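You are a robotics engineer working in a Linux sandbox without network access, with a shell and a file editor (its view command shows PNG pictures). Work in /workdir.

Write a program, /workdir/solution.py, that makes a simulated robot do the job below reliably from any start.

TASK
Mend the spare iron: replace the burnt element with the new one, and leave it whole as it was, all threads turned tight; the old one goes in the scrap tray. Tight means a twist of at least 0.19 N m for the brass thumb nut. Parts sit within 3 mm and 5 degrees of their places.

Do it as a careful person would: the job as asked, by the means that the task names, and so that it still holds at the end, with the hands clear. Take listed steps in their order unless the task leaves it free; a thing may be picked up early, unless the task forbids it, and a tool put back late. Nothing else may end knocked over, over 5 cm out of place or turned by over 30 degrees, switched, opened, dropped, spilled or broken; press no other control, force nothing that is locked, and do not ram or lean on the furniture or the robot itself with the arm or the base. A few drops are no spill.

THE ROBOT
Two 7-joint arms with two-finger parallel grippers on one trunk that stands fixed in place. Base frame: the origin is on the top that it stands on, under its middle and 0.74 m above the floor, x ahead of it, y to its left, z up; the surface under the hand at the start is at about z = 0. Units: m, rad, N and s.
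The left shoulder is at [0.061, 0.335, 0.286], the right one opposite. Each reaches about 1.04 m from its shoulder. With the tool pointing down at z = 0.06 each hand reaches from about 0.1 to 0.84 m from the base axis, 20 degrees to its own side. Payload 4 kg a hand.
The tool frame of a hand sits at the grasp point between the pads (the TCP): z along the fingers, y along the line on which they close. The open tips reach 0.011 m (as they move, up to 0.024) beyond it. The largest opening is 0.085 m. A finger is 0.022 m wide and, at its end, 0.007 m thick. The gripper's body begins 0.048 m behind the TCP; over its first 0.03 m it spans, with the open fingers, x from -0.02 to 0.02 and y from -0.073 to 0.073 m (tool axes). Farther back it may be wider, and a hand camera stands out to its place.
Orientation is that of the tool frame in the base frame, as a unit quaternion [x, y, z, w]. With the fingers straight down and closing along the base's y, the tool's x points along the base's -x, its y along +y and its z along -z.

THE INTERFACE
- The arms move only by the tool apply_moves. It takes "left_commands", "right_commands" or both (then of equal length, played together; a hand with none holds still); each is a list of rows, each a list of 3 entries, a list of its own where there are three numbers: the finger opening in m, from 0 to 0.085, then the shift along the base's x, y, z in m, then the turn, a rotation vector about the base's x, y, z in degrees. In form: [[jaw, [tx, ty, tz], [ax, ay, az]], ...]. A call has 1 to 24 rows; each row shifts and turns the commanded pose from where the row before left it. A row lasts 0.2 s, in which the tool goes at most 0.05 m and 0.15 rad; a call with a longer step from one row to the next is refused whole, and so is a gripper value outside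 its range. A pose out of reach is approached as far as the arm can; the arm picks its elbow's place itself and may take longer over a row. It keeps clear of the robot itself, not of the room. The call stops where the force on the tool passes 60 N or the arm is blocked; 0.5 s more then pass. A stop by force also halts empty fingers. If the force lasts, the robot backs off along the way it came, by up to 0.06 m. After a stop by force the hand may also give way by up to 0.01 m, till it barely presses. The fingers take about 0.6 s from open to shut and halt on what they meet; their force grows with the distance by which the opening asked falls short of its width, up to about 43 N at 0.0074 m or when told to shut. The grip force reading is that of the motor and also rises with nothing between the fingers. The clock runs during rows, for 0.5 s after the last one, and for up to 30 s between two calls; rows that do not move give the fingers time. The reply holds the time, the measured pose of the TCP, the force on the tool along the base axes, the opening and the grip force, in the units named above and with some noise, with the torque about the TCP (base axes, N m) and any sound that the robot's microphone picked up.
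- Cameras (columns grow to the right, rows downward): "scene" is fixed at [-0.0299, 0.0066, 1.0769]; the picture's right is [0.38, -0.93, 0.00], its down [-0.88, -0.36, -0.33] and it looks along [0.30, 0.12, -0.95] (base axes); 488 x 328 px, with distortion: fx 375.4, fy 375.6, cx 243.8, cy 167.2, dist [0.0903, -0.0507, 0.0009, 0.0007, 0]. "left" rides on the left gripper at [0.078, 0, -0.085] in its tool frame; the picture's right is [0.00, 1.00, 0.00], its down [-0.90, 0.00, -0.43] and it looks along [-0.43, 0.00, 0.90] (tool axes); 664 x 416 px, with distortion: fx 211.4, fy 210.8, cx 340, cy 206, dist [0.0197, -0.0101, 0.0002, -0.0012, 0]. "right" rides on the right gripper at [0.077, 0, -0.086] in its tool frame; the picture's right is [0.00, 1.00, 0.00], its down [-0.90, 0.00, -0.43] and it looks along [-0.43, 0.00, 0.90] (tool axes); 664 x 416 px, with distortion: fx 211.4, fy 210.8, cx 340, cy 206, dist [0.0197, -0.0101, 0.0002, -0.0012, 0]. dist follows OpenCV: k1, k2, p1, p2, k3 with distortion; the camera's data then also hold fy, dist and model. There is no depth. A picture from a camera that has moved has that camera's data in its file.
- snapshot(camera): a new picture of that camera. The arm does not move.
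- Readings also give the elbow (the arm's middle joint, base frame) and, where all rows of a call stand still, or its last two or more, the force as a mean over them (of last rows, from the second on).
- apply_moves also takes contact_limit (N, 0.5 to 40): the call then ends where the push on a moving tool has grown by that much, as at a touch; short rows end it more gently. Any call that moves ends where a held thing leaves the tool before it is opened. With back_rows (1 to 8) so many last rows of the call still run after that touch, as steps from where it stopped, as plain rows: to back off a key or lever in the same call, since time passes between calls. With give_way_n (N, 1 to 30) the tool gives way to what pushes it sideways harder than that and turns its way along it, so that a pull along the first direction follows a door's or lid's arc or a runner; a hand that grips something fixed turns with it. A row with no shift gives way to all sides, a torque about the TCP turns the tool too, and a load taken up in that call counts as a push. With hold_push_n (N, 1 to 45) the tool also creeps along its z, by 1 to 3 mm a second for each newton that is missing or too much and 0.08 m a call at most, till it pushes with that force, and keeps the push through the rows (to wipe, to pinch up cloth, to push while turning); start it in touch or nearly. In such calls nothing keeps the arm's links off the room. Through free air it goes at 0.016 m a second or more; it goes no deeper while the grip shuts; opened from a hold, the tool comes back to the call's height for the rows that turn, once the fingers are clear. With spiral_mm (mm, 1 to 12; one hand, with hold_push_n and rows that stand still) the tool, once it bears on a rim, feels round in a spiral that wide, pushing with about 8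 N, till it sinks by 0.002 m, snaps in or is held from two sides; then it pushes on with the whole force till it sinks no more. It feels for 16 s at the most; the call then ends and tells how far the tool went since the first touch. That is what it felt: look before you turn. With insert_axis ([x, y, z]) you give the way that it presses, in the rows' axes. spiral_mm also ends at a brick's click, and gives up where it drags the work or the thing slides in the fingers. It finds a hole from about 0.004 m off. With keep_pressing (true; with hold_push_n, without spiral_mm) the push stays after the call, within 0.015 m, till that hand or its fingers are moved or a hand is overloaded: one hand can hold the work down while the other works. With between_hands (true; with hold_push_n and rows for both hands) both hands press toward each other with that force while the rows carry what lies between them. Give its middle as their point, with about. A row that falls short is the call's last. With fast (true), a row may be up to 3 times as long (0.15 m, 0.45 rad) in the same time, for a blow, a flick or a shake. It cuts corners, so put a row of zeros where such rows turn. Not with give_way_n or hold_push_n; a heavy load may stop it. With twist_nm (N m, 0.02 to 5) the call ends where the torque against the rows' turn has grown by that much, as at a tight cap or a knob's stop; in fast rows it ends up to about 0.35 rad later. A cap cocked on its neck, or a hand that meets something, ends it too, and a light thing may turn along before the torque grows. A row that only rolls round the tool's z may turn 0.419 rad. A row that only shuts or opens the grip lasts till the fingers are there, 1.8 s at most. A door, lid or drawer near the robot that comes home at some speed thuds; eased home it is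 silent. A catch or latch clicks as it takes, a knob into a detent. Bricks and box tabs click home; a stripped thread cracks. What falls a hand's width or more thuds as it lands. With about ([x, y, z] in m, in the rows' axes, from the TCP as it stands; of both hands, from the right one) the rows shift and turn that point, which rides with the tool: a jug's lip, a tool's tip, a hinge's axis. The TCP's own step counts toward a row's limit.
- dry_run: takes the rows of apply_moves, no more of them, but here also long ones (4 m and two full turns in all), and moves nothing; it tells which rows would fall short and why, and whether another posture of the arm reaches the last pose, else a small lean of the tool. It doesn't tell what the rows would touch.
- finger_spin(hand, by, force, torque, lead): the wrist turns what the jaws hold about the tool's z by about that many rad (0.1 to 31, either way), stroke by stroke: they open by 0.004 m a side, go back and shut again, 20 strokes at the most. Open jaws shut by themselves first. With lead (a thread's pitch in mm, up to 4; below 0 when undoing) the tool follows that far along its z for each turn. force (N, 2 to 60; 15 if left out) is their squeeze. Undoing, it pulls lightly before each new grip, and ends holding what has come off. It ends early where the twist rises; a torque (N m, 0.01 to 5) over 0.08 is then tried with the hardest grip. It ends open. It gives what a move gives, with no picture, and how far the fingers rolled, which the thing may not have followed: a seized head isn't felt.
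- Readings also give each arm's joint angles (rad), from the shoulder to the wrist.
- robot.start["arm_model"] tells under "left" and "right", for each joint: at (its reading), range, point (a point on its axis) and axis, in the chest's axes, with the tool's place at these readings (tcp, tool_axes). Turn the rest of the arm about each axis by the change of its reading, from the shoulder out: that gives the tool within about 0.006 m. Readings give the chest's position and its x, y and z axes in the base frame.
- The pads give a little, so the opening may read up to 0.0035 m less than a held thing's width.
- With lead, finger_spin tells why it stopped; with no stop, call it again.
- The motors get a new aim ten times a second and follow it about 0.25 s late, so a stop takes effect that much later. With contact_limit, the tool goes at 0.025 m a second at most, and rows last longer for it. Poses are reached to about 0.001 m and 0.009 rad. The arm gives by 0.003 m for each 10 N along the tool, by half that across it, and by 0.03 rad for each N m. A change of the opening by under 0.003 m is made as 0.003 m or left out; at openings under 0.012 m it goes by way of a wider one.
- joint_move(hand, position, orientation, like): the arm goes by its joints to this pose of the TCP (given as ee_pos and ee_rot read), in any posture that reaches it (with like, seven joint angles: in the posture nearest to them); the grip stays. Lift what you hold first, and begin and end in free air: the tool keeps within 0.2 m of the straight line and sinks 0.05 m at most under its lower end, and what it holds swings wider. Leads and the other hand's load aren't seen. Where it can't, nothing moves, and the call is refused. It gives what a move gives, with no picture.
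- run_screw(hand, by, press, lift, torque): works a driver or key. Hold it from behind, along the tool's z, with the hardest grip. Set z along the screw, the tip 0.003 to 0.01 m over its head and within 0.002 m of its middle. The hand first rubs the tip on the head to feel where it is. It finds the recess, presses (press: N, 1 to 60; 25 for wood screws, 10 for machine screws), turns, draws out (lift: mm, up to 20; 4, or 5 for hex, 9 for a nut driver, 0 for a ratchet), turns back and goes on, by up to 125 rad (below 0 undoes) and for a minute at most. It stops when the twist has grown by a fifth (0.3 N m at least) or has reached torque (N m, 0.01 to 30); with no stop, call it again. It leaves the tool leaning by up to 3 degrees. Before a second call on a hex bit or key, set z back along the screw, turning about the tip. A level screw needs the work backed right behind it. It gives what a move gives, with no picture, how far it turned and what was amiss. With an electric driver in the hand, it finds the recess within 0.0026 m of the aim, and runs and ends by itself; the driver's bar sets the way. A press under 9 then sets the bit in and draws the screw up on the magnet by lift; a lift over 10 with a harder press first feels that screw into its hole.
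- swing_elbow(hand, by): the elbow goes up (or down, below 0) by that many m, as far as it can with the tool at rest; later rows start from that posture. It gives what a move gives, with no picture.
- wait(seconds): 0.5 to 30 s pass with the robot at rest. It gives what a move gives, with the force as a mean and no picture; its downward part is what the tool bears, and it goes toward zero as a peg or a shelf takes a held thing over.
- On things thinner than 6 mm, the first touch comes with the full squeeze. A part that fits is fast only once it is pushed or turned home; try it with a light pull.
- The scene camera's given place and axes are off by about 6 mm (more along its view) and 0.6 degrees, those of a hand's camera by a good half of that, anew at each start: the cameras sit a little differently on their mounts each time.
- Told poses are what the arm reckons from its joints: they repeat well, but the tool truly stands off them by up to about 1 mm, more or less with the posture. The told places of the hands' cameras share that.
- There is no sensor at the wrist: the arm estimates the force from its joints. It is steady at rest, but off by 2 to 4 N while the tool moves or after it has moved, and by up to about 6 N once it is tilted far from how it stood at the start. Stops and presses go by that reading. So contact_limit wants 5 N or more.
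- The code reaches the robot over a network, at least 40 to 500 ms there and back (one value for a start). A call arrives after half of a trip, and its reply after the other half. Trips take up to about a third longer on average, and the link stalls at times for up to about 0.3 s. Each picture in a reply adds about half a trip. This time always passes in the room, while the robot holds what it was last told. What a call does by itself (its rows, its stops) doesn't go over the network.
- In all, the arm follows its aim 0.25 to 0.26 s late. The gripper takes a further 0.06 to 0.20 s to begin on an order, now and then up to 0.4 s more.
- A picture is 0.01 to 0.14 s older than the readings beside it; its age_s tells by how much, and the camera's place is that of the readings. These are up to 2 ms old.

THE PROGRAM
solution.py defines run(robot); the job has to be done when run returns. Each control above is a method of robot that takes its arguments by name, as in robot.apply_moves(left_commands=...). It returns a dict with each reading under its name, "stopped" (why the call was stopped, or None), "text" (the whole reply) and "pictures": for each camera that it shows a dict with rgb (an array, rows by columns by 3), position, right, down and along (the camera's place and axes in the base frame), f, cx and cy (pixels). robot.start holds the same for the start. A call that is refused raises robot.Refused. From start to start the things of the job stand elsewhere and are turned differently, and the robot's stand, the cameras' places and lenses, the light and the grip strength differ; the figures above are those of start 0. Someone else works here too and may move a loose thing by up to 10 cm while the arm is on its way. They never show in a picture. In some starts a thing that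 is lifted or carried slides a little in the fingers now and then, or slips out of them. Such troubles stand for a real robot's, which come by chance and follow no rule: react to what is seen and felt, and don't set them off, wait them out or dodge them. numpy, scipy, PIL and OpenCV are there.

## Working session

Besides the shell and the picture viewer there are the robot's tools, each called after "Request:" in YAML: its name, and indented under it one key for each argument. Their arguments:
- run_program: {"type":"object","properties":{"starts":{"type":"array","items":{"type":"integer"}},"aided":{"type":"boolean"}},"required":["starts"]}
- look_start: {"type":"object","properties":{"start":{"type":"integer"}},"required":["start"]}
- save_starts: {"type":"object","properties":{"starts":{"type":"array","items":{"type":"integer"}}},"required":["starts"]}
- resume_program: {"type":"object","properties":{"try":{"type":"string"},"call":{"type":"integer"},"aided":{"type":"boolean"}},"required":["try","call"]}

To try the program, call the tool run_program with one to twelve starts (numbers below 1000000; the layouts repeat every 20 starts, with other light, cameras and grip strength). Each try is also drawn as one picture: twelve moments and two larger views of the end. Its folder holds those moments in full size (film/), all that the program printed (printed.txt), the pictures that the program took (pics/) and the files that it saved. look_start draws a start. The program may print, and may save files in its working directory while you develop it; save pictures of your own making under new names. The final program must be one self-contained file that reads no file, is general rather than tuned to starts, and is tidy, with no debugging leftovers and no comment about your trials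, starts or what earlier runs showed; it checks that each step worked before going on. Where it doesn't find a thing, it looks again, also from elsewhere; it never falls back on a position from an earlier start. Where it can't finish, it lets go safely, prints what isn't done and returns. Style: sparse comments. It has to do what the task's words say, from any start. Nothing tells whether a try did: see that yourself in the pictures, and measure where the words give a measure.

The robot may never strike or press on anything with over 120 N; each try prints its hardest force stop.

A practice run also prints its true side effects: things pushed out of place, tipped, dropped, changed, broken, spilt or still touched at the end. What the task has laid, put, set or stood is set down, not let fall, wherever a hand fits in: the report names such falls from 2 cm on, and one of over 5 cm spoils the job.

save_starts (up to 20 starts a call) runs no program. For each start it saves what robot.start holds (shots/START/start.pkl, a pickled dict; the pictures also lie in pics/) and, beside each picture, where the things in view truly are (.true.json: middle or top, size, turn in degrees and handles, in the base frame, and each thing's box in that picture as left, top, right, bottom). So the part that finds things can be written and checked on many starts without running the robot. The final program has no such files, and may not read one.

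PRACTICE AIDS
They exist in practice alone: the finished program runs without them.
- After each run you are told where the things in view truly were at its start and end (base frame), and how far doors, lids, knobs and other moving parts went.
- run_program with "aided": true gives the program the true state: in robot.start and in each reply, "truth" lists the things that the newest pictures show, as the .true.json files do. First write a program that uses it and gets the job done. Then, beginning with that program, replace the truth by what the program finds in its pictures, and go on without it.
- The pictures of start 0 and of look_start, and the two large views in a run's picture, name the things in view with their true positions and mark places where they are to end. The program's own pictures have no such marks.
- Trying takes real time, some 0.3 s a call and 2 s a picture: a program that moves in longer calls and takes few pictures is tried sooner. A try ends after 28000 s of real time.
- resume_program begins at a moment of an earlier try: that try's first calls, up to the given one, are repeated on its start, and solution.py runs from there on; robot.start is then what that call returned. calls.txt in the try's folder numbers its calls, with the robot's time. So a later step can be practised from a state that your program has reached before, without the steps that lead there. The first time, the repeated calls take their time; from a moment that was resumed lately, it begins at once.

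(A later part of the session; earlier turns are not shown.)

```bash
cd /workdir && ls && ls src dev && wc -l src/*.py && cat src/a_head.py src/b_view.py src/c_parts.py
```

```text
build.py
dev
pics
runs
shots
solution.py
src
start0
v
dev:
base.py
bundle.py
cL0.npy
cR0.npy
cal0.py
cal1.py
calall.py
e1.py
e2.py
e3.py
e4.py
e5.py
e6.py
e7.py
e8.py
e9.py
ed.py
f1.py
h1.py
h2.py
h3.py
lib.py
m1.py
m2.py
m3.py
m4.py
m5.py
mont.py
mounts.pkl
n1.py
r1.py
r2.py
src_024
t1.py
t2.py
t3.py
t4.py
t5.py
t6.py
tail.py
tools.py
vis0.py
x_head.py

src:
a_head.py
b_view.py
c_parts.py
d_find.py
e_arm.py
f_bench.py
g_job.py
   73 src/a_head.py
  206 src/b_view.py
  141 src/c_parts.py
  173 src/d_find.py
  267 src/e_arm.py
  458 src/f_bench.py
  332 src/g_job.py
 1650 total
"""Replaces the burnt element of the spare iron and screws the iron together again."""
import copy
import itertools

import cv2
import numpy as np
from scipy.spatial.transform import Rotation, Slerp

MM = 0.001
UP = np.array([0.0, 0.0, 1.0])


class Trouble(Exception):
    """A step did not work."""


def unit(v):
    return v / (np.linalg.norm(v, axis=-1, keepdims=True) + 1e-12)


def wrap(degrees):
    return (degrees + 180) % 360 - 180


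def rot(vector):
    return cv2.Rodrigues(np.asarray(vector, float))[0]


def rotvec(R):
    return Rotation.from_matrix(R).as_rotvec()


def rot_z(degrees):
    return rot(UP * np.radians(degrees))


def rot_y(degrees):
    return rot([0, np.radians(degrees), 0])


class Pose:
    def __init__(self, p, R=None, yaw=0.0):
        self.p = np.array(p, float)
        self.R = rot_z(yaw) if R is None else R

    def __matmul__(self, other):
        return Pose(self.at(other.p), self.R @ other.R)

    def at(self, points):
        return np.asarray(points, float) @ self.R.T + self.p

    def inv(self):
        return Pose(-self.R.T @ self.p, self.R.T)

    def moved(self, shift):
        return Pose(self.p + shift, self.R)

    def at_height(self, z):
        return Pose([self.p[0], self.p[1], z], self.R)

    def turned(self, degrees):
        return Pose(self.p, rot_z(degrees) @ self.R)

    def level(self, z):
        return Pose([self.p[0], self.p[1], z], yaw=self.yaw)

    @property
    def yaw(self):
        return np.degrees(np.arctan2(-self.R[0, 1], self.R[1, 1]))

    @property
    def tilt(self):
        return np.degrees(np.arccos(np.clip(self.R[2, 2], -1, 1)))


# ---------------------------------------------------------------- pictures

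class View:
    """A hand camera's picture, with the correction of the camera's mount."""

    def __init__(self, picture, tool, opening, mount):
        self.rgb = picture['rgb']
        self.light = (self.rgb.astype(np.float32) / 255) ** 2.2
        self.focal = np.array([picture['f'], picture['fy']])
        self.middle = np.array([picture['cx'], picture['cy']])
        self.dist = np.array(picture['dist'], float)
        u, _, vt = np.linalg.svd(np.array([picture[k] for k in ('right', 'down', 'along')], float).T)
        self.told = Pose(picture['position'], u @ vt)
        self.tool, self.opening = tool, opening
        self.set_mount(mount)

    def set_mount(self, mount):
        self.camera = self.told @ Pose(mount[:3], rot(mount[3:]))
        self.mask = np.pad(np.full(np.subtract(self.rgb.shape[:2], 6), 255, np.uint8), 3)
        self.mask = self.without(self.tool.at(body) for body in gripper_bodies(self.opening)).mask

    def without(self, bodies):
        """The same view with these convex bodies masked out."""
        view = copy.copy(self)
        view.mask = self.mask.copy()
        for body in bodies:
            body = body[(body - self.camera.p) @ self.camera.R[:, 2] > 0.005]
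            if len(body) > 2:
                corners = self.project(body, clip=False).clip(-5000, 5000)
                cv2.fillConvexPoly(view.mask, cv2.convexHull(corners.round().astype(np.int32)), 0)
        return view

    def project(self, points, clip=True):
        d = (points - self.camera.p) @ self.camera.R
        depth = np.maximum(d[..., 2], 1e-3)
        x, y = d[..., 0] / depth, d[..., 1] / depth
        k1, k2, p1, p2, k3 = self.dist
        r2 = np.minimum(x * x + y * y, 4.5)
        k = 1 + r2 * (k1 + r2 * (k2 + r2 * k3))
        uv = np.stack([x * k + 2 * p1 * x * y + p2 * (r2 + 2 * x * x),
                       y * k + 2 * p2 * x * y + p1 * (r2 + 2 * y * y)], -1) * self.focal + self.middle
        return np.where((r2 >= 4.5)[..., None], -1e3, uv) if clip else uv

    def sample(self, image, uv, how=cv2.INTER_LINEAR):
        uv = np.asarray(uv, np.float32)
        if uv.ndim == 2:
            return cv2.remap(image, uv[None], None, how)[0]
        return cv2.remap(image, uv, None, how)

    def shows(self, uv):
        return self.sample(self.mask, uv, cv2.INTER_NEAREST) > 0

    def from_above(self, z, middle, reach, step):
        """The plane at height z as a map: columns run along x, rows along y."""
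        ticks = np.arange(-reach, reach + step / 2, step)
        x, y = np.meshgrid(middle[0] + ticks, middle[1] + ticks)
        points = np.stack([x, y, np.full_like(x, z)], -1)
        uv = self.project(points)
        return self.sample(self.rgb, uv, cv2.INTER_CUBIC).astype(np.float32), self.shows(uv), points


def gripper_bodies(opening):
    """Boxes in the tool frame that enclose the gripper."""
    def slab(*sections):
        return np.array([[x, y, z] for half, near, far, z in sections for x in (-half, half) for y in (near, far)])

    gap, tip = opening / 2, tip_length(opening)
    bodies = [slab((0.008, -0.04, 0.04, -0.048), (0.033, -0.04, 0.04, -0.068))]
    for side in (1, -1):
        for sections in (((0.011, gap, gap + 0.008, tip), (0.011, gap, gap + 0.009, tip - 0.038)),
                         ((0.008, gap + 0.006, gap + 0.013, tip - 0.018), (0.013, gap + 0.005, gap + 0.026, tip - 0.05)),
                         ((0.018, gap + 0.003, gap + 0.024, tip - 0.047), (0.018, 0.008, 0.06, -0.085))):
            bodies.append(slab(*sections) * [1, side, 1])
    return bodies


def tip_length(opening):
    return 0.0245 - 0.0135 * (opening / 0.085) ** 2.5


class Shape:
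    """Points along a thing's edges and dark lines. With green, only edges that are green inside count."""

    FIELDS = 'points', 'tangents', 'sign', 'line', 'facing', 'radius'

    def __init__(self, *strokes, green=False):
        self.green = green
        for name, columns in zip(self.FIELDS, zip(*strokes)):
            setattr(self, name, np.concatenate(columns))

    def seen_from(self, view, pose, index=slice(None)):
        points, tangents = pose.at(self.points[index]), self.tangents[index] @ pose.R.T
        return points + self.radius[index, None] * unit(np.cross(tangents, view.camera.p - points)), tangents


def stroke(corners, z, step=3, closed=True, sign=0, line=False, side=0, up=0, trim=0.0, radius=0.0):
    """Edge points along a polygon in mm.

    sign is 1 where an anticlockwise polygon is dark inside. side 1 keeps the edges that face away from
    the camera, -1 those that face it; up 1 keeps them when seen from above, -1 from below.
    With a radius, the polygon is the axis of a rod.
    """
    corners = np.array([(*c, z)[:3] for c in corners], float)
    points, tangents = [], []
    for a, b in zip(corners, np.roll(corners, -1, 0) if closed else corners[1:]):
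        length = np.linalg.norm(b - a)
        count = max(1, round(length * (1 - 2 * trim) / step))
        share = trim + (1 - 2 * trim) * (np.arange(count) + 0.5) / count
        points.append(a + (b - a) * share[:, None])
        tangents.append(np.tile((b - a) / length, (count, 1)))
    points, tangents = np.vstack(points) * MM, np.vstack(tangents)
    each = np.ones(len(points))
    return points, tangents, each * sign, each * line > 0, np.cross(UP, tangents) * side + UP * up, each * radius * MM


def circle(x, y, radius, count=16):
    a = np.arange(count) * 2 * np.pi / count
    return np.stack([np.cos(a), np.sin(a)], 1) * radius / np.cos(np.pi / count) + [x, y]


def box(x0, x1, y0, y1):
    return [(x0, y0), (x1, y0), (x1, y1), (x0, y1)]


def trace(view, shape, pose, reach):
    """Searches across each point of the shape for its edge or line in the picture."""
    points, tangents = shape.seen_from(view, pose)
    uv = view.project(points)
    along = unit(view.project(points + 1e-4 * tangents) - uv)
    across = along[:, ::-1] * [-1, 1]
    seen = view.shows(uv) & view.shows(uv + 2 * across) & view.shows(uv - 2 * across)
    seen &= np.sum((view.camera.p - points) * (shape.facing @ pose.R.T), 1) >= 0
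    index = np.flatnonzero(seen)
    if not len(index):
        return index, np.zeros((0, 2)), np.zeros((0, 2)), np.zeros(0)
    uv, along, across = uv[index], along[index], across[index]
    offsets = np.arange(-reach - 2, reach + 2.25, 0.5)
    spots = uv[:, None] + across[:, None] * offsets[:, None]
    profile = sum(view.sample(view.light, spots + k * along[:, None], cv2.INTER_CUBIC) for k in (-1, 0, 1)) / 3
    profile /= (profile.mean((1, 2), keepdims=True).clip(0) + 0.004) ** 0.55
    slope = profile[:, 4:-2] - profile[:, 2:-4]
    sign = shape.sign[index, None]
    response = np.linalg.norm(slope, axis=2) * (slope[..., 0] * sign >= 0)
    if shape.green:
        green = np.log((profile[..., 1].clip(0) + 0.01) / (profile[..., 0].clip(0) + 0.01))
        response *= green[:, :-6] - green[:, 6:] > 0.35
    grey = profile.mean(2)
    valley = np.minimum(grey[:, 6:], grey[:, :-6]) + (grey[:, 6:] + grey[:, :-6]) / 2 - 2 * grey[:, 3:-3]
    response = np.where(shape.line[index, None], valley, response) * view.shows(spots[:, 3:-3])
    before, here, after = response[:, :-2], response[:, 1:-1], response[:, 2:]
    offsets = offsets[4:-4]
    best = np.argmax(here * ((here >= before) & (here > after)) / (1 + (offsets / reach * 1.5) ** 2), 1)
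    a, b, c = (r[np.arange(len(best)), best] for r in (before, here, after))
    peak = (b >= a) & (b > c)
    shift = offsets[best] + 0.25 * (a - c) / np.minimum(a - 2 * b + c, -1e-9) * peak
    return index, uv + across * shift[:, None], across, np.clip((b - 0.015) / 0.06, 0, 1) * peak


def misses(view, shape, pose, traced):
    index, found, across, _ = traced
    return np.sum((view.project(shape.seen_from(view, pose, index)[0]) - found) * across, 1)


def solve(residuals, size, prior, scale):
    """Gauss-Newton with Cauchy weights; residuals(x) gives misses and their weights."""
    x = np.zeros(size)
    miss, weight = residuals(x)
    jacobian = np.stack([(residuals(x + 1e-6 * e)[0] - miss) / 1e-6 for e in np.eye(size)], 1)
    offset, spread = prior
    for _ in range(8):
        w = weight / (1 + ((miss + jacobian @ x) / scale) ** 2) / (1 + scale ** 2)
        x = -np.linalg.solve(jacobian.T @ (jacobian * w[:, None]) + np.diag(spread ** -2.0),
                             jacobian.T @ (w * miss) + offset / spread ** 2)
    return x


def fit(views, shape, pose, spread, reaches=(6, 4, 3, 2, 2)):
    """Moves the shape onto its edges. spread: freedom along and about its axes in mm and degrees.

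    Returns the pose, the share of its visible edges that were met, and the share that is visible.
    """
    spread = np.array(spread, float) * ([MM] * 3 + [np.pi / 180] * 3)
    middle = shape.points.mean(0)
    start, total = pose, np.zeros(6)

    def placed(x):
        turn = rot(x[3:])
        return start @ Pose(middle + x[:3] - turn @ middle, turn)

    for reach in reaches:
        traces = [trace(view, shape, pose, reach) for view in views]
        weight = np.concatenate([t[3] for t in traces])
        if weight.sum() < 6:
            return pose, 0.0, 0.0

        def residuals(x):
            trial = placed(total + x)
            return np.concatenate([misses(v, shape, trial, t) for v, t in zip(views, traces)]), weight

        total = total + solve(residuals, 6, (total, spread), reach / 5)
        pose = placed(total)
    miss, _ = residuals(np.zeros(6))
    met = np.mean((abs(miss) < 0.7) * np.minimum(1, 2 * weight))
    return pose, met, len(weight) / len(shape.points) / len(views)


# ---------------------------------------------------------------- the parts
# Their sizes are in mm from the heel hole, x toward the nose, z up from the underside.

SPAN = 181
HOLES = np.array([[0, 0, 0], [SPAN * MM, 0, 0]])
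TRAY_FLOOR, MAT_TOP, SOLE_TOP, SHANK_TOP, THREAD_TOP, STUD_TOP = 0.004, 0.009, 0.0202, 0.053, 0.063, 0.067


def half_width(x, heel, tip, half):
    widest = heel + 0.3 * (tip - heel)
    back = np.clip(widest - x, 0, None) / (widest - heel)
    front = np.clip(x - widest, 0, None) / (tip - widest)
    return half * (1 - 0.1 * back ** 2 - front ** 2.2)


def outline(heel, tip, half, cut=0):
    x = np.linspace(heel, tip - cut, 41)
    y = half_width(x, heel, tip, half)
    return list(zip(x, -y))[:-1] + list(zip(x, y))[::-1]


def sheet(z, radius):
    return [stroke(outline(-12, 210, 47.5), z, step=4, side=1)] + [
        stroke(circle(x, 0, radius, 12), z, side=1) for x in (0, SPAN)]


def wires():
    k = np.arange(20)
    x = -5.07 + 4.01 * k
    y = np.where(k % 2, 7.7, half_width(x, -12, 210, 47.5) - 4.3)
    return [stroke(list(zip(x[run], side * y[run])), 3, step=5, closed=False, line=True, trim=0.25)
            for side in (1, -1) for run in (slice(7), slice(15, None))]


def pins():
    return [stroke(circle(37.6, y, 2.1, 12), 23.5, sign=1) for y in (-6, 6)]


def raised(corners, low, high, closed=True):
    return [stroke(corners, z, step=2, closed=closed, sign=1, side=side, trim=0.1) for z, side in ((low, -1), (high, 1))]


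def rod(a, b, radius, sign=0):
    return [stroke(ends, 0, step=2, closed=False, sign=sign, radius=radius) for ends in ((a, b), (b, a))]


def cover_edges():
    top, bevel = outline(-12.4, 212, 47.5), outline(-16, 215, 51.1)
    return [stroke(top[12:-12], 36, step=4, closed=False, side=1), stroke([top[-1], top[0]], 36, closed=False),
            stroke(bevel[-14:] + bevel[:14], 31.5, step=4, closed=False, side=1),
            *raised(box(18.9, 47, 21.9, 42), 36, 38.6),
            *raised([(48, 16), (37, 16), (37, -16), (48, -16)], 36, 39, closed=False),
            stroke(circle(43, -33, 4.1, 12), 36), stroke(circle(0, 0, 3.7, 12), 36),
            *(stroke(circle(x, 32, 1.8, 6), 39.5, sign=-1) for x in (26, 40))]


def handle_edges():
    """The handle's outline as the hand that holds it sees it."""
    bend = np.array([122.5, 0, 80])
    ways = [0.01 * np.array([np.cos(a), np.sin(a), 0]) for a in np.radians(np.arange(15, 166, 15))]
    return rod((68, 0, 85), (82, 0, 85), 12.1, 1) + [
        stroke([bend - way, bend + way], 0, closed=False, sign=1, radius=12.1) for way in ways]


def prism(corners, low, high):
    return np.array([(x, y, z) for z in (low, high) for x, y in corners]) * MM


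class Part:
    """What a thing looks like and how it is held.

    Its patches, at the height face, pass the test named by colour, and a rim round them does not.
    The fingers take its last body, their tips ending at grip. On the iron its underside rests at seat,
    and the studs enter its holes at entry.
    """

    def __init__(self, name, shape, footprint, top, colour, face, patches=None, rim=10, held=None, bodies=(),
                 grip=(0, 0, 0), seat=0.0, entry=0):
        self.name, self.shape, self.held = name, shape, held or shape
        self.bodies = [prism(footprint, 0, top), *bodies]
        self.footprint = self.bodies[0][:len(footprint)]
        self.middle = (self.footprint.max(0) + self.footprint.min(0)) / 2
        self.border = stroke(footprint, 0, step=6)[0][::2]
        self.spots = np.vstack([self.border, (self.border[::2] + self.middle) / 2, self.footprint[len(footprint) // 2]])
        self.radius = np.linalg.norm(self.footprint - self.middle, axis=1).max()
        self.colour, self.face, self.rim = colour, face * MM, rim * MM
        self.patches = [np.array([(x, y, 0) for x, y in patch]) * MM for patch in patches or [footprint]]
        self.grip, self.seat, self.entry = np.array(grip) * MM, seat, entry * MM

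    def at(self, pose, swell=0.0):
        return [pose.at(body + swell * unit(body - body.mean(0))) for body in self.bodies]

    def girth(self, grip):
        """How wide the fingers find it in this grip."""
        return np.ptp(self.bodies[-1] @ grip.R[:, 1])


def frame(x, y, width, low, high):
    """Four bars along the inside of a rectangle."""
    bars = (-x, x, y - width, y), (x - width, x, -y, y)
    return [prism(side * np.array(box(*bar)), low, high) for bar in bars for side in (1, -1)]


def element(name):
    return Part(name, Shape(*sheet(3, 3.75), *wires(), *pins()), outline(-12, 210, 47.5), 3, 'not bare', 3,
                rim=20, bodies=[prism(box(28, 46, -12, 12), 3, 25)], grip=(37, 0, 5), seat=SOLE_TOP)


def nut(name):
    """A knurled head on a narrow collar."""
    rim, hole = circle(0, 0, 12.15, 32), circle(0, 0, 3.3, 20)
    shape = Shape(stroke(rim, 14, up=1), stroke(hole, 14, sign=1, up=1), *rod((0, 0, 4), (0, 0, 14), 12.15),
                  stroke(rim, 4, up=-1), stroke(hole, 0, sign=-1, up=-1), stroke(circle(0, 0, 7), 0, side=-1, up=-1.3),
                  *(stroke(circle(0, 0, 12.15, 20), z, side=-1) for z in (4, 14)))
    return Part(name, shape, circle(0, 0, 12.15), 14, 'brass', 12, grip=(0, 0, 4), seat=0.057)


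MAT = Part('mat', Shape(stroke(box(-150, 150, -75, 75), 8.2, step=5, sign=1, side=1), green=True),
           box(-150, 150, -75, 75), 9, 'green', 8.2, rim=15,
           patches=[box(-150, -126, -75, 75), box(126, 150, -75, 75), box(-150, 150, -75, -58), box(-150, 150, 58, 75)])
TRAY = Part('scrap tray', Shape(stroke(box(-135, 135, -72.5, 72.5), 28, step=5, side=1, trim=0.08)),
            box(-135, 135, -72.5, 72.5), 4, 'red', 24, rim=15, bodies=frame(135, 72.5, 5, 0, 28))
SOLE = Shape(stroke(outline(-21.1, 226.8, 56.9, 6)[1:-1], 0, step=4, closed=False, side=1),
             stroke([(-21.1, 45), (-21.1, -45)], 0, step=4, closed=False, side=1))
SOLE_BODIES = [prism(outline(-21.1, 226.8, 56.9), -11, 0), *(prism(circle(x, 0, 4), 0, 47) for x in (0, SPAN))]
MAT_RIM = frame(152, 77, 4, 5, 9)
WINDOW = box(25.3, 48.3, -14, 14)
COVER_BAR = prism(box(40, 140, -13, 13), 65, 98)
BLOCK = Shape(stroke([(30, -12), (46.3, -12), (46.3, 12), (30, 12)], 22, step=2, closed=False, trim=0.1), *pins())
BURNT, NEW = element('burnt element'), element('new element')
PLATE = Part('pressure plate', Shape(*sheet(8, 4.1), stroke(WINDOW, 8, step=2, side=-1), stroke(WINDOW, 0, step=4, side=1)),
             outline(-12, 210, 47.5), 8, 'not bare', 8, rim=20, bodies=[prism(box(62, 114, -6, 6), 8, 26)],
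             grip=(88, 0, 12), seat=SOLE_TOP + 0.003)
COVER = Part('cover', Shape(*cover_edges(), stroke(circle(SPAN, 0, 3.7, 12), 36)), outline(-20, 223, 55.5), 36,
             'not bare', 25, rim=20,
             held=Shape(*cover_edges(), *handle_edges()), bodies=[prism(box(37, 143, -12, 12), 36, 100)],
             grip=(90.3, 0, 69), seat=0.022, entry=25)
NUTS = nut('heel nut'), nut('nose nut')
NUT_WIDTH, NUT_HEAD = 0.024, np.array([0, 0, 0.009])
```

```bash
cd /workdir && cat src/d_find.py src/e_arm.py
```

```text
# ---------------------------------------------------------------- finding things

FLAT = (4, 4, 0.01, 0.01, 0.01, 3)
LEVEL = (4, 4, 1, 0.15, 0.15, 3)
UPRIGHT = (3, 3, 2, 0.01, 0.01, 0.01)
LOOSE = (6, 6, 6, 6, 6, 6)
FALLEN = (4, 4, 4, 7, 3, 2)
TUMBLED = (2, 2, 2, 12, 12, 0.01)
CHANCE = np.random.default_rng(0)


def disc(radius):
    return cv2.getStructuringElement(cv2.MORPH_ELLIPSE, (2 * round(radius) + 1,) * 2)


def colour_tests(view, image):
    """How well each spot of a map passes each test, from 0 to 1; colours are taken against the table's."""
    def channels(rgb):
        r, g, b = np.moveaxis(np.log(rgb.clip(0) + np.float32(12)), -1, 0)
        return r - g, g - b, g

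    def above(value, limit, blur):
        return np.clip((value - limit) / blur / 2 + 0.5, 0, 1)

    red, yellow, bright = channels(view.rgb[view.mask > 0][::7])
    wooden = (red > 0) & (red < 0.35) & (yellow > 0.08) & (yellow < 0.55) & (bright > np.percentile(bright, 35))
    table = [np.median(c[wooden]) for c in (red, yellow, bright)] if wooden.sum() > 50 else (0.15, 0.25, 5.2)
    red, yellow, bright = (c - t for c, t in zip(channels(cv2.GaussianBlur(image, (0, 0), 0.7)), table))
    bare = above(red + yellow, -0.1, 0.08) * above(-red, -0.16, 0.04) * above(-yellow, -0.27, 0.05) * above(bright, -0.9, 0.1)
    green = above(-red, 0.23, 0.06)
    return {'green': green, 'red': above(red, 0.4, 0.1),
            'brass': above(yellow, 0.25, 0.1) * above(-red, -0.35, 0.1), 'scorched': above(red, 0.01, 0.1),
            'bare': bare, 'not bare': (1 - bare) * (1 - green)}


def colour_map(views, test, z, middle, reach, step):
    """The test's outcome over the plane at height z, from -1 to 1, and the map's points. Near views count most."""
    total, count = 0, 1e-6
    for view in views:
        image, shown, points = view.from_above(z, middle, reach, step)
        distance = np.linalg.norm(points - view.camera.p, axis=2)
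        weight = shown * (distance < 0.75) / distance ** 3
        total, count = total + weight * (2 * colour_tests(view, image)[test] - 1), count + weight
    return (total / count).astype(np.float32), points


def stencil(part, yaw, step):
    """Weights for a map: positive over the part's patches, negative round them."""
    half = int((part.radius + part.rim) / step) + 2
    inside = np.zeros((2 * half + 1,) * 2, np.uint8)
    for patch in part.patches:
        corners = ((patch - part.middle) @ rot_z(yaw).T)[:, :2] / step + half
        cv2.fillPoly(inside, [(corners * 16).round().astype(np.int32)], 1, shift=4)
    rim = (cv2.distanceTransform(1 - inside, cv2.DIST_L2, 3) < part.rim / step) & (inside == 0)
    return (inside / inside.sum() - rim / rim.sum()).astype(np.float32) / 2


def candidates(views, part, z, middle, reach, yaws):
    """Poses within reach of middle where the colours suit the part, the likeliest first."""
    step = 0.003 if part.radius > 0.05 else 0.0015
    evidence, points = colour_map(views, part.colour, z + part.face, middle, reach + part.radius + part.rim, step)
    within = np.linalg.norm(points[..., :2] - middle[:2], axis=2) <= reach
    peaks = []
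    for yaw in yaws:
        score = cv2.filter2D(evidence, -1, stencil(part, yaw, step), borderType=cv2.BORDER_CONSTANT) * within
        tops = np.argwhere((score > 0.15) & (score == cv2.dilate(score, np.ones((11, 11), np.uint8))))
        peaks += [(score[r, c], points[r, c], yaw) for r, c in tops]
    kept = []
    for score, point, yaw in sorted(peaks, key=lambda peak: -peak[0]):
        if all(np.linalg.norm(point - p) > 0.02 or abs(wrap(yaw - a)) > 25 for _, p, a in kept):
            kept.append((score, point, yaw))
            if len(kept) == 6:
                break
    return [(Pose([*point[:2], z], yaw=yaw) @ Pose(-part.middle), score) for score, point, yaw in kept]


def settle(views, shape, pose, spread, nudge=0.004):
    """Fits from the pose, then from poses round the best fit while that helps. Returns what fit does."""
    middle = shape.points.mean(0)
    best = fit(views, shape, pose, spread)
    for _ in range(4):
        before = best[1]
        for x, y, yaw in ((2, 0, 0), (-2, 0, 0), (0, 1, 0), (0, -1, 0), (0, 0, 3), (0, 0, -3), (1, 0, 0), (-1, 0, 0)):
            if best[1] > 0.8:
                return best
            if abs(yaw) > 10 * spread[5]:
                continue
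            start = pose @ Pose(middle + nudge * np.array([x, y, 0]), yaw=yaw) @ Pose(-middle)
            other = fit(views, shape, start, spread)
            if other[1] > best[1] + 0.03:
                best = other
        if best[1] == before:
            break
        pose = best[0] if max(spread[3:5]) < 1 else Pose(best[0].p, pose.R)
    return best


def sure(result):
    return result[1] > 0.58 and result[2] > 0.15


def edge_distances(view):
    """For each of eight directions, how many pixels each spot is from an edge that runs that way."""
    image = cv2.GaussianBlur(view.rgb, (0, 0), 0.9)
    dx, dy = (cv2.Sobel(image, cv2.CV_32F, *order) for order in ((1, 0), (0, 1)))
    across = np.arctan2((2 * dx * dy).sum(2), (dx * dx - dy * dy).sum(2)) / 2
    edges = cv2.Canny(image, 14, 28, L2gradient=True) > 0
    return np.array([cv2.distanceTransform(np.uint8(~edges | (abs(np.cos(across - way)) > 0.3)), cv2.DIST_L2, 3)
                     for way in np.arange(8) * np.pi / 8])


def likeness(view, distances, shape, places, turns, tolerance):
    """How well the shape meets the picture's edges in each of many poses."""
    every = len(shape.points) // 110 + 1
    points, tangents, facing = (field[::every] @ turns.inv().as_matrix()
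                                for field in (shape.points, shape.tangents, shape.facing))
    sight = view.camera.p - places[:, None] - points
    points += places[:, None] + shape.radius[::every, None] * unit(np.cross(tangents, sight))
    uv = view.project(points)
    du, dv = np.moveaxis(view.project(points + 1e-3 * tangents) - uv, -1, 0)
    u, v = np.moveaxis(uv.round().astype(int).clip(0, np.subtract(view.mask.shape[::-1], 1)), -1, 0)
    off = distances[np.round(np.arctan2(dv, du) * 8 / np.pi).astype(int) % 8, v, u]
    seen = (view.mask[v, u] > 0) & ((sight * facing).sum(2) >= 0)
    return (seen * (np.exp(-(off / tolerance) ** 2) - 0.3)).sum(1)


def rummage(views, shape, places, turns, spread):
    """Breeds many guessed poses into a few that meet the pictures' edges, and fits these. Returns the fits."""
    def scores(tolerance):
        parts = [slice(k, k + 2000) for k in range(0, len(places), 2000)]
        return sum(np.concatenate([likeness(view, edges, shape, places[k], turns[k], tolerance) for k in parts])
                   for view, edges in zip(views, distances))

    distances, middle = [edge_distances(view) for view in views], shape.points.mean(0)
    best = np.argsort(-scores(4))
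    for parents, scale in ((250, 1), (125, 0.7), (60, 0.5), (30, 0.3), (15, 0.2)):
        brood = 3000 // parents
        noise = CHANCE.normal(size=(parents, brood, 6)) * spread * scale
        noise[:, 0] = 0
        index, noise = np.repeat(best[:parents], brood), noise.reshape(-1, 6)
        middles = places[index] + turns[index].apply(middle + noise[:, :3] * MM)
        turns = turns[index] * Rotation.from_rotvec(noise[:, 3:], degrees=True)
        places = middles - turns.apply(middle)
        score = scores(1 + 2 * scale).reshape(parents, brood)
        best = (score.argmax(1) + brood * np.arange(parents))[np.argsort(-score.max(1))]
    return [fit(views, shape, Pose(places[k], turns[k].as_matrix()), spread, (3, 2, 2)) for k in best]


def calibrate(views, mat):
    """Works out how a hand's camera sits on its mount from several views of the mat."""
    spread = np.array([0.005] * 3 + [0.008] * 3 + [0.01, 0.01, 0.0004, 0.001, 0.001, 0.05, 0.2])
    x = np.zeros(13)

    def placed(x):
        for view in views:
            view.set_mount(x[:6])
        return Pose(mat.p + x[6:9], rot(x[9:12]) @ mat.R)

    for reach in (20, 14, 10, 6, 4, 3, 2, 2):
        pose = placed(x)
        traces = [trace(view, MAT.shape, pose, reach) for view in views]
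        weight = np.concatenate([t[3] for t in traces])

        def residuals(change):
            trial = placed(x + change)
            miss = [misses(view, MAT.shape, trial, t) for view, t in zip(views, traces)]
            return np.concatenate(miss) + x[12] + change[12], 4 * weight

        x = x + solve(residuals, 13, (x, spread), reach / 4)
    met = np.sum((abs(residuals(np.zeros(13))[0]) < 0.5) & (weight > 0.3))
    return x[:6], placed(x).level(0), met


# ---------------------------------------------------------------- the arms

DOWN = np.diag([-1.0, 1.0, -1.0])
UPPER_ARM, FOREARM, HAND, TIPS = 0.4208, 0.3143, 0.3095, 0.024
TRAVEL_HEIGHT, WIDE_OPEN = 0.18, 0.085
STILL = [0.0, 0.0, 0.0]
HAND_CORNERS = np.array([(x, side * y, z) for side in (1, -1)
                         for x, y, z in ((0, 0.03, 0.02), (0, 0.075, -0.048), (0.1, 0.02, -0.07))])


def hand_at(point, yaw, tilt=0):
    return Pose(point, rot_z(yaw) @ rot_y(tilt) @ DOWN)


def grip_on(part, turn=0, tilt=0):
    """The hand's pose in the part's frame. Unturned, the camera is on the heel's side; tilt leans away from it."""
    lean = np.radians(tilt)
    tips = part.grip + rot_z(turn) @ [-0.006 * np.tan(lean), 0, 0.011 * abs(np.sin(lean))]
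    return hand_at(tips, turn, tilt) @ Pose([0, 0, -TIPS])


def hand_points(opening):
    """Corners of the gripper, its camera and the wrist, in the tool frame."""
    wrist = [(x, y, z) for z in (-0.1, -0.15, -0.2, -0.25) for x, y in circle(0, 0, 0.048, 6)]
    camera = [(x, y, -0.07) for x in (0.06, 0.1) for y in (-0.025, 0, 0.025)]
    return np.vstack([*gripper_bodies(opening), wrist, camera])


def resting(nut, hold):
    """The most upright pose on the table in which a nut held like this can be let go, and its drawbacks."""
    options = []
    for tilt in range(-30, 61, 5):
        hand = hand_at(STILL, 0, tilt)
        pose = hand @ hold
        floor, attitude = nut.at(pose)[0][:, 2].min(), 90 * round(pose.tilt / 90)
        overlap = max(0, floor + 0.0015 - hand.at([[-0.011, 0, TIPS], [0.011, 0, TIPS]])[:, 2].min())
        options.append((pose.moved(-floor * UP),
                        attitude / 90 + abs(pose.tilt - attitude) / 10 + overlap / MM + abs(tilt) / 600))
    return min(options, key=lambda option: option[1])


def nut_grips():
    """Grips across a nut's rim from any side and by its faces, each with its worth."""
    ways = [hand_at(NUT_HEAD, 0, tilt) for tilt in range(0, 360, 15)]
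    ways += [Pose(0.007 * UP, rot([side * np.pi / 2, 0, 0]) @ DOWN) for side in (1, -1)]
    head = NUT_HEAD + np.outer(np.linspace(-0.005, 0.005, 11), UP)
    for way, x, z in itertools.product(ways, (0, -3, 3, -6, 6), (5, 3, 1)):
        grip = way @ Pose([x * MM, 0, z * MM - TIPS])
        across, _, deep = grip.inv().at(head).T
        covered = np.clip(np.minimum(0.011 - abs(across), TIPS - deep) / 0.003, 0, 1).mean()
        if covered > 0.4:
            yield grip, 0.8 * covered - 0.02 * abs(x) - resting(NUTS[0], grip.inv())[1]


def azimuth(v):
    return np.degrees(np.arctan2(v[1], v[0]))


def gap(a, b):
    """The distance and the angle between two poses."""
    return np.linalg.norm(a.p - b.p), np.degrees(np.linalg.norm(rotvec(a.R @ b.R.T)))


def near(a, b, distance, angle):
    return all(np.less(gap(a, b), (distance, angle)))


def between(a, b, share):
    return Pose(a.p + (b.p - a.p) * share, rot(rotvec(b.R @ a.R.T) * share) @ a.R)


def line(a, b, step=0.04):
    distance, angle = gap(a, b)
    count = int(max(distance / step, angle / 7.5)) + 1
    return [between(a, b, s) for s in np.arange(1, count + 1) / count]


def within_reach(wrist):
    """Places of the wrist, from the shoulder, that are easy to reach and near these."""
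    x, y, z = wrist.T
    least = np.sqrt(np.maximum(0.27 ** 2, 0.37 ** 2 - (z - UPPER_ARM) ** 2))
    most = np.sqrt(np.maximum(0.68 ** 2 - z ** 2, 0.16))
    scale = np.clip(np.hypot(x, y), least, most) / np.hypot(x, y)
    return np.array([x * scale, y * scale, z]).T


def rows_along(places, turns):
    """Poses along a finely sampled way, a row's length apart."""
    angles = np.degrees((turns[1:] * turns[:-1].inv()).magnitude())
    effort = np.cumsum([0, *np.maximum(np.linalg.norm(np.diff(places, axis=0), axis=1) / 0.038, angles / 7) + 1e-6])
    marks = np.linspace(0, effort[-1], int(effort[-1]) + 2)
    points = np.array([np.interp(marks, effort, column) for column in places.T]).T
    return [Pose(point, R) for point, R in zip(points, Slerp(effort, turns)(marks).as_matrix())]


class Arm:
    """One arm. pose is where the hand is measured to be, aim where it was told to go."""

    def __init__(self, robot, side):
        self.robot, self.side = robot, side
        self.sign = 1 if side == 'left' else -1
        points = np.array(robot.start['arm_model'][side]['point'])
        self.shoulder = robot.start['chest position'] + np.array([*points[0, :2], points[1, 2]])
        self.mount = np.zeros(6)
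        self.load, self.hold, self.girth = None, None, None
        self.note(robot.start)
        self.aim, self.jaw = self.pose, min(self.width, WIDE_OPEN)

    def note(self, reply):
        def reading(name):
            return np.array(reply[f'{self.side}_{name}'], float)

        self.pose = Pose(reading('ee_pos'), Rotation.from_quat(reading('ee_rot')).as_matrix())
        self.width, self.joints, self.elbow = float(reading('grip_width')), reading('joint angles'), reading('elbow')
        self.force = reading('mean force' if f'{self.side}_mean force' in reply else 'wrist_force')

    def call(self, control, aim=None, **arguments):
        """Runs one of the robot's controls, which should end at the aim. Returns why it was stopped, if it was."""
        try:
            reply = getattr(self.robot, control)(**arguments)
        except self.robot.Refused as refusal:
            raise Trouble(f'the robot refused: {refusal}') from None
        self.note(reply)
        self.aim = aim if aim and not reply['stopped'] and near(aim, self.pose, 0.0025, 2) else self.pose
        return reply['stopped']

    def wrist(self, pose):
        return pose.p - HAND * pose.R[:, 2] - self.shoulder

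    def roll(self, pose):
        """How far the hand is rolled from the middle of its range."""
        return (pose.yaw - azimuth(self.wrist(pose))) % 360 - 180

    def rolled(self, point, roll):
        return hand_at(point, azimuth(point - self.shoulder) + roll - 180)

    def comfort(self, *poses):
        """1 where all the poses are easy to reach, 0 at the arm's limits."""
        worst = 1.0
        for pose in poses:
            wrist = self.wrist(pose)
            stretch, fold = np.linalg.norm(wrist), np.linalg.norm(wrist - UPPER_ARM * UP)
            worst = min(worst, (stretch - 0.24) / 0.07, (0.72 - stretch) / 0.07, (fold - 0.32) / 0.06,
                        (172 - abs(self.roll(pose)) - 2 * max(0, 160 - pose.tilt)) / 25)
        return worst

    def eased(self, pose):
        """A pose near this one that is easy to reach."""
        pose = pose.moved(within_reach(self.wrist(pose)) - self.wrist(pose))
        roll = self.roll(pose)
        return pose.turned(np.clip(roll, -165, 165) - roll)

    def posture(self, pose):
        """The joint angles for an upright hand with the elbow up."""
        wrist = self.wrist(pose)
        stretch = np.clip(np.linalg.norm(wrist), 0.2, 0.73)
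        a, b = UPPER_ARM, FOREARM
        lean = np.arccos(wrist[2] / stretch) - np.arccos((a * a + stretch ** 2 - b * b) / (2 * a * stretch))
        bend = np.pi - np.arccos((a * a + b * b - stretch ** 2) / (2 * a * b))
        turn, roll = -self.sign * np.radians([azimuth(wrist), self.roll(pose)])
        return [float(q) for q in (turn, lean, 0, bend, 0, np.pi - lean - bend, roll)]

    def follow(self, path, **options):
        """Moves through the poses, one to a row. Returns why it was stopped, if it was."""
        for first in range(0, len(path), 24):
            poses = [self.aim] + path[first:first + 24]
            shifts = np.diff(np.round([pose.p - self.aim.p for pose in poses], 4), axis=0).round(4)
            turns = [np.degrees(rotvec(b.R @ a.R.T)).round(3) for a, b in zip(poses, poses[1:])]
            rows = [[self.jaw, shift.tolist(), turn.tolist()] for shift, turn in zip(shifts, turns)]
            stopped = self.call('apply_moves', poses[-1], **{f'{self.side}_commands': rows}, **options)
            if stopped:
                return stopped
            if shifts.any() or np.any(turns):
                self.aim = between(self.aim, self.pose, 0.2)
            if not near(self.aim, poses[-1], 0.012, 2):
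                return 'it fell short'
        return None

    def glide(self, path):
        stopped = self.follow(path)
        if stopped:
            self.check_load()
            raise Trouble(f'the {self.side} arm was stopped: {stopped}')

    def go(self, target, step=0.04):
        for _ in range(3):
            self.glide(line(self.aim, target, step))
            if near(self.pose, target, 0.0025, 2):
                return
        raise Trouble(f'the {self.side} arm falls short of {target.p.round(3)}')

    def feel(self, target, limit=8):
        """Goes to the target unless it touches something twice at the same place. Returns how far it fell short."""
        last = None
        for _ in range(5):
            start, way = self.aim, target.p - self.aim.p
            if not self.follow(line(start, target, 0.004), contact_limit=limit):
                return 0.0
            self.check_load()
            self.aim = between(start, target, np.clip((self.pose.p - start.p) @ way / (way @ way), 0, 1))
            short = np.linalg.norm(target.p - self.aim.p)
            if short < 0.002 or last is not None and abs(short - last) < 0.0015:
                break
            last = short
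            self.rise(-0.003 * np.sign(way[2]))
        return short

    def rise(self, height, step=0.02):
        self.glide(line(self.aim, self.aim.moved(height * UP), step))

    def back_off(self, distance):
        self.glide(line(self.aim, self.aim @ Pose([0, 0, -distance]), 0.02))

    def spin(self, degrees):
        count = int(abs(degrees) / 23) + 1
        self.glide([self.aim.turned(degrees * (k + 1) / count) for k in range(count)])

    def route(self, target, height, detour):
        """The hand's places and orientations on a way round the shoulder at this height.

        detour moves two points of the straight way: the wrist along x, y and z, and the roll.
        """
        roll = self.roll(self.aim)
        roll += 360 * round((-self.sign * np.degrees(self.joints[6]) - roll) / 360)
        knots = np.linspace([*self.wrist(self.aim), roll], [*self.wrist(target), self.roll(target)], 4)
        knots[1:3] = (knots[1:3] + detour).clip([0.1, -1, -1, -165], [1, 1, 1, 165])
        s = np.linspace(0, 1, 91)
        way = np.array([np.interp(s, np.linspace(0, 1, 4), column) for column in knots.T]).T
        leans = Slerp([0, 1], Rotation.from_matrix([end.turned(-end.yaw).R for end in (self.aim, target)]))(s)
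        way[:, 2] = np.maximum(way[:, 2], height - HAND * leans.apply(UP)[:, 2] - self.shoulder[2])
        wrists = within_reach(way[:, :3])
        turns = Rotation.from_rotvec(np.outer(azimuth(wrists.T) + way[:, 3] - 180, UP), degrees=True) * leans
        return self.shoulder + wrists + HAND * turns.apply(UP), turns

    def raise_elbow(self):
        lean = self.posture(self.pose)[1]
        low = self.shoulder[2] + UPPER_ARM * np.cos(lean) - self.elbow[2]
        if self.joints[1] < 0 < lean and not self.load:
            self.unfold(self.pose)
        elif low > 0.015:
            self.call('swing_elbow', hand=self.side, by=float(low))

    def unfold(self, target):
        try:
            self.call('joint_move', hand=self.side, position=target.p.tolist(), like=self.posture(target),
                      orientation=Rotation.from_matrix(target.R).as_quat().tolist())
        except Trouble:
            self.go(self.eased(target.at_height(self.pose.p[2])))

    def grip(self, jaw):
        if jaw != self.jaw:
            self.jaw = float(jaw)
            self.follow([self.aim])

    def weigh(self):
        self.follow([self.aim] * 3)
        return self.force[2]

    def check_load(self):
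        if self.load and abs(self.width - self.girth) > 0.006:
            raise Trouble(f'the {self.load.name} slipped')

    def look(self):
        picture = self.robot.snapshot(camera=self.side)['pictures'][self.side]
        return View(picture, self.pose, self.width, self.mount)
```

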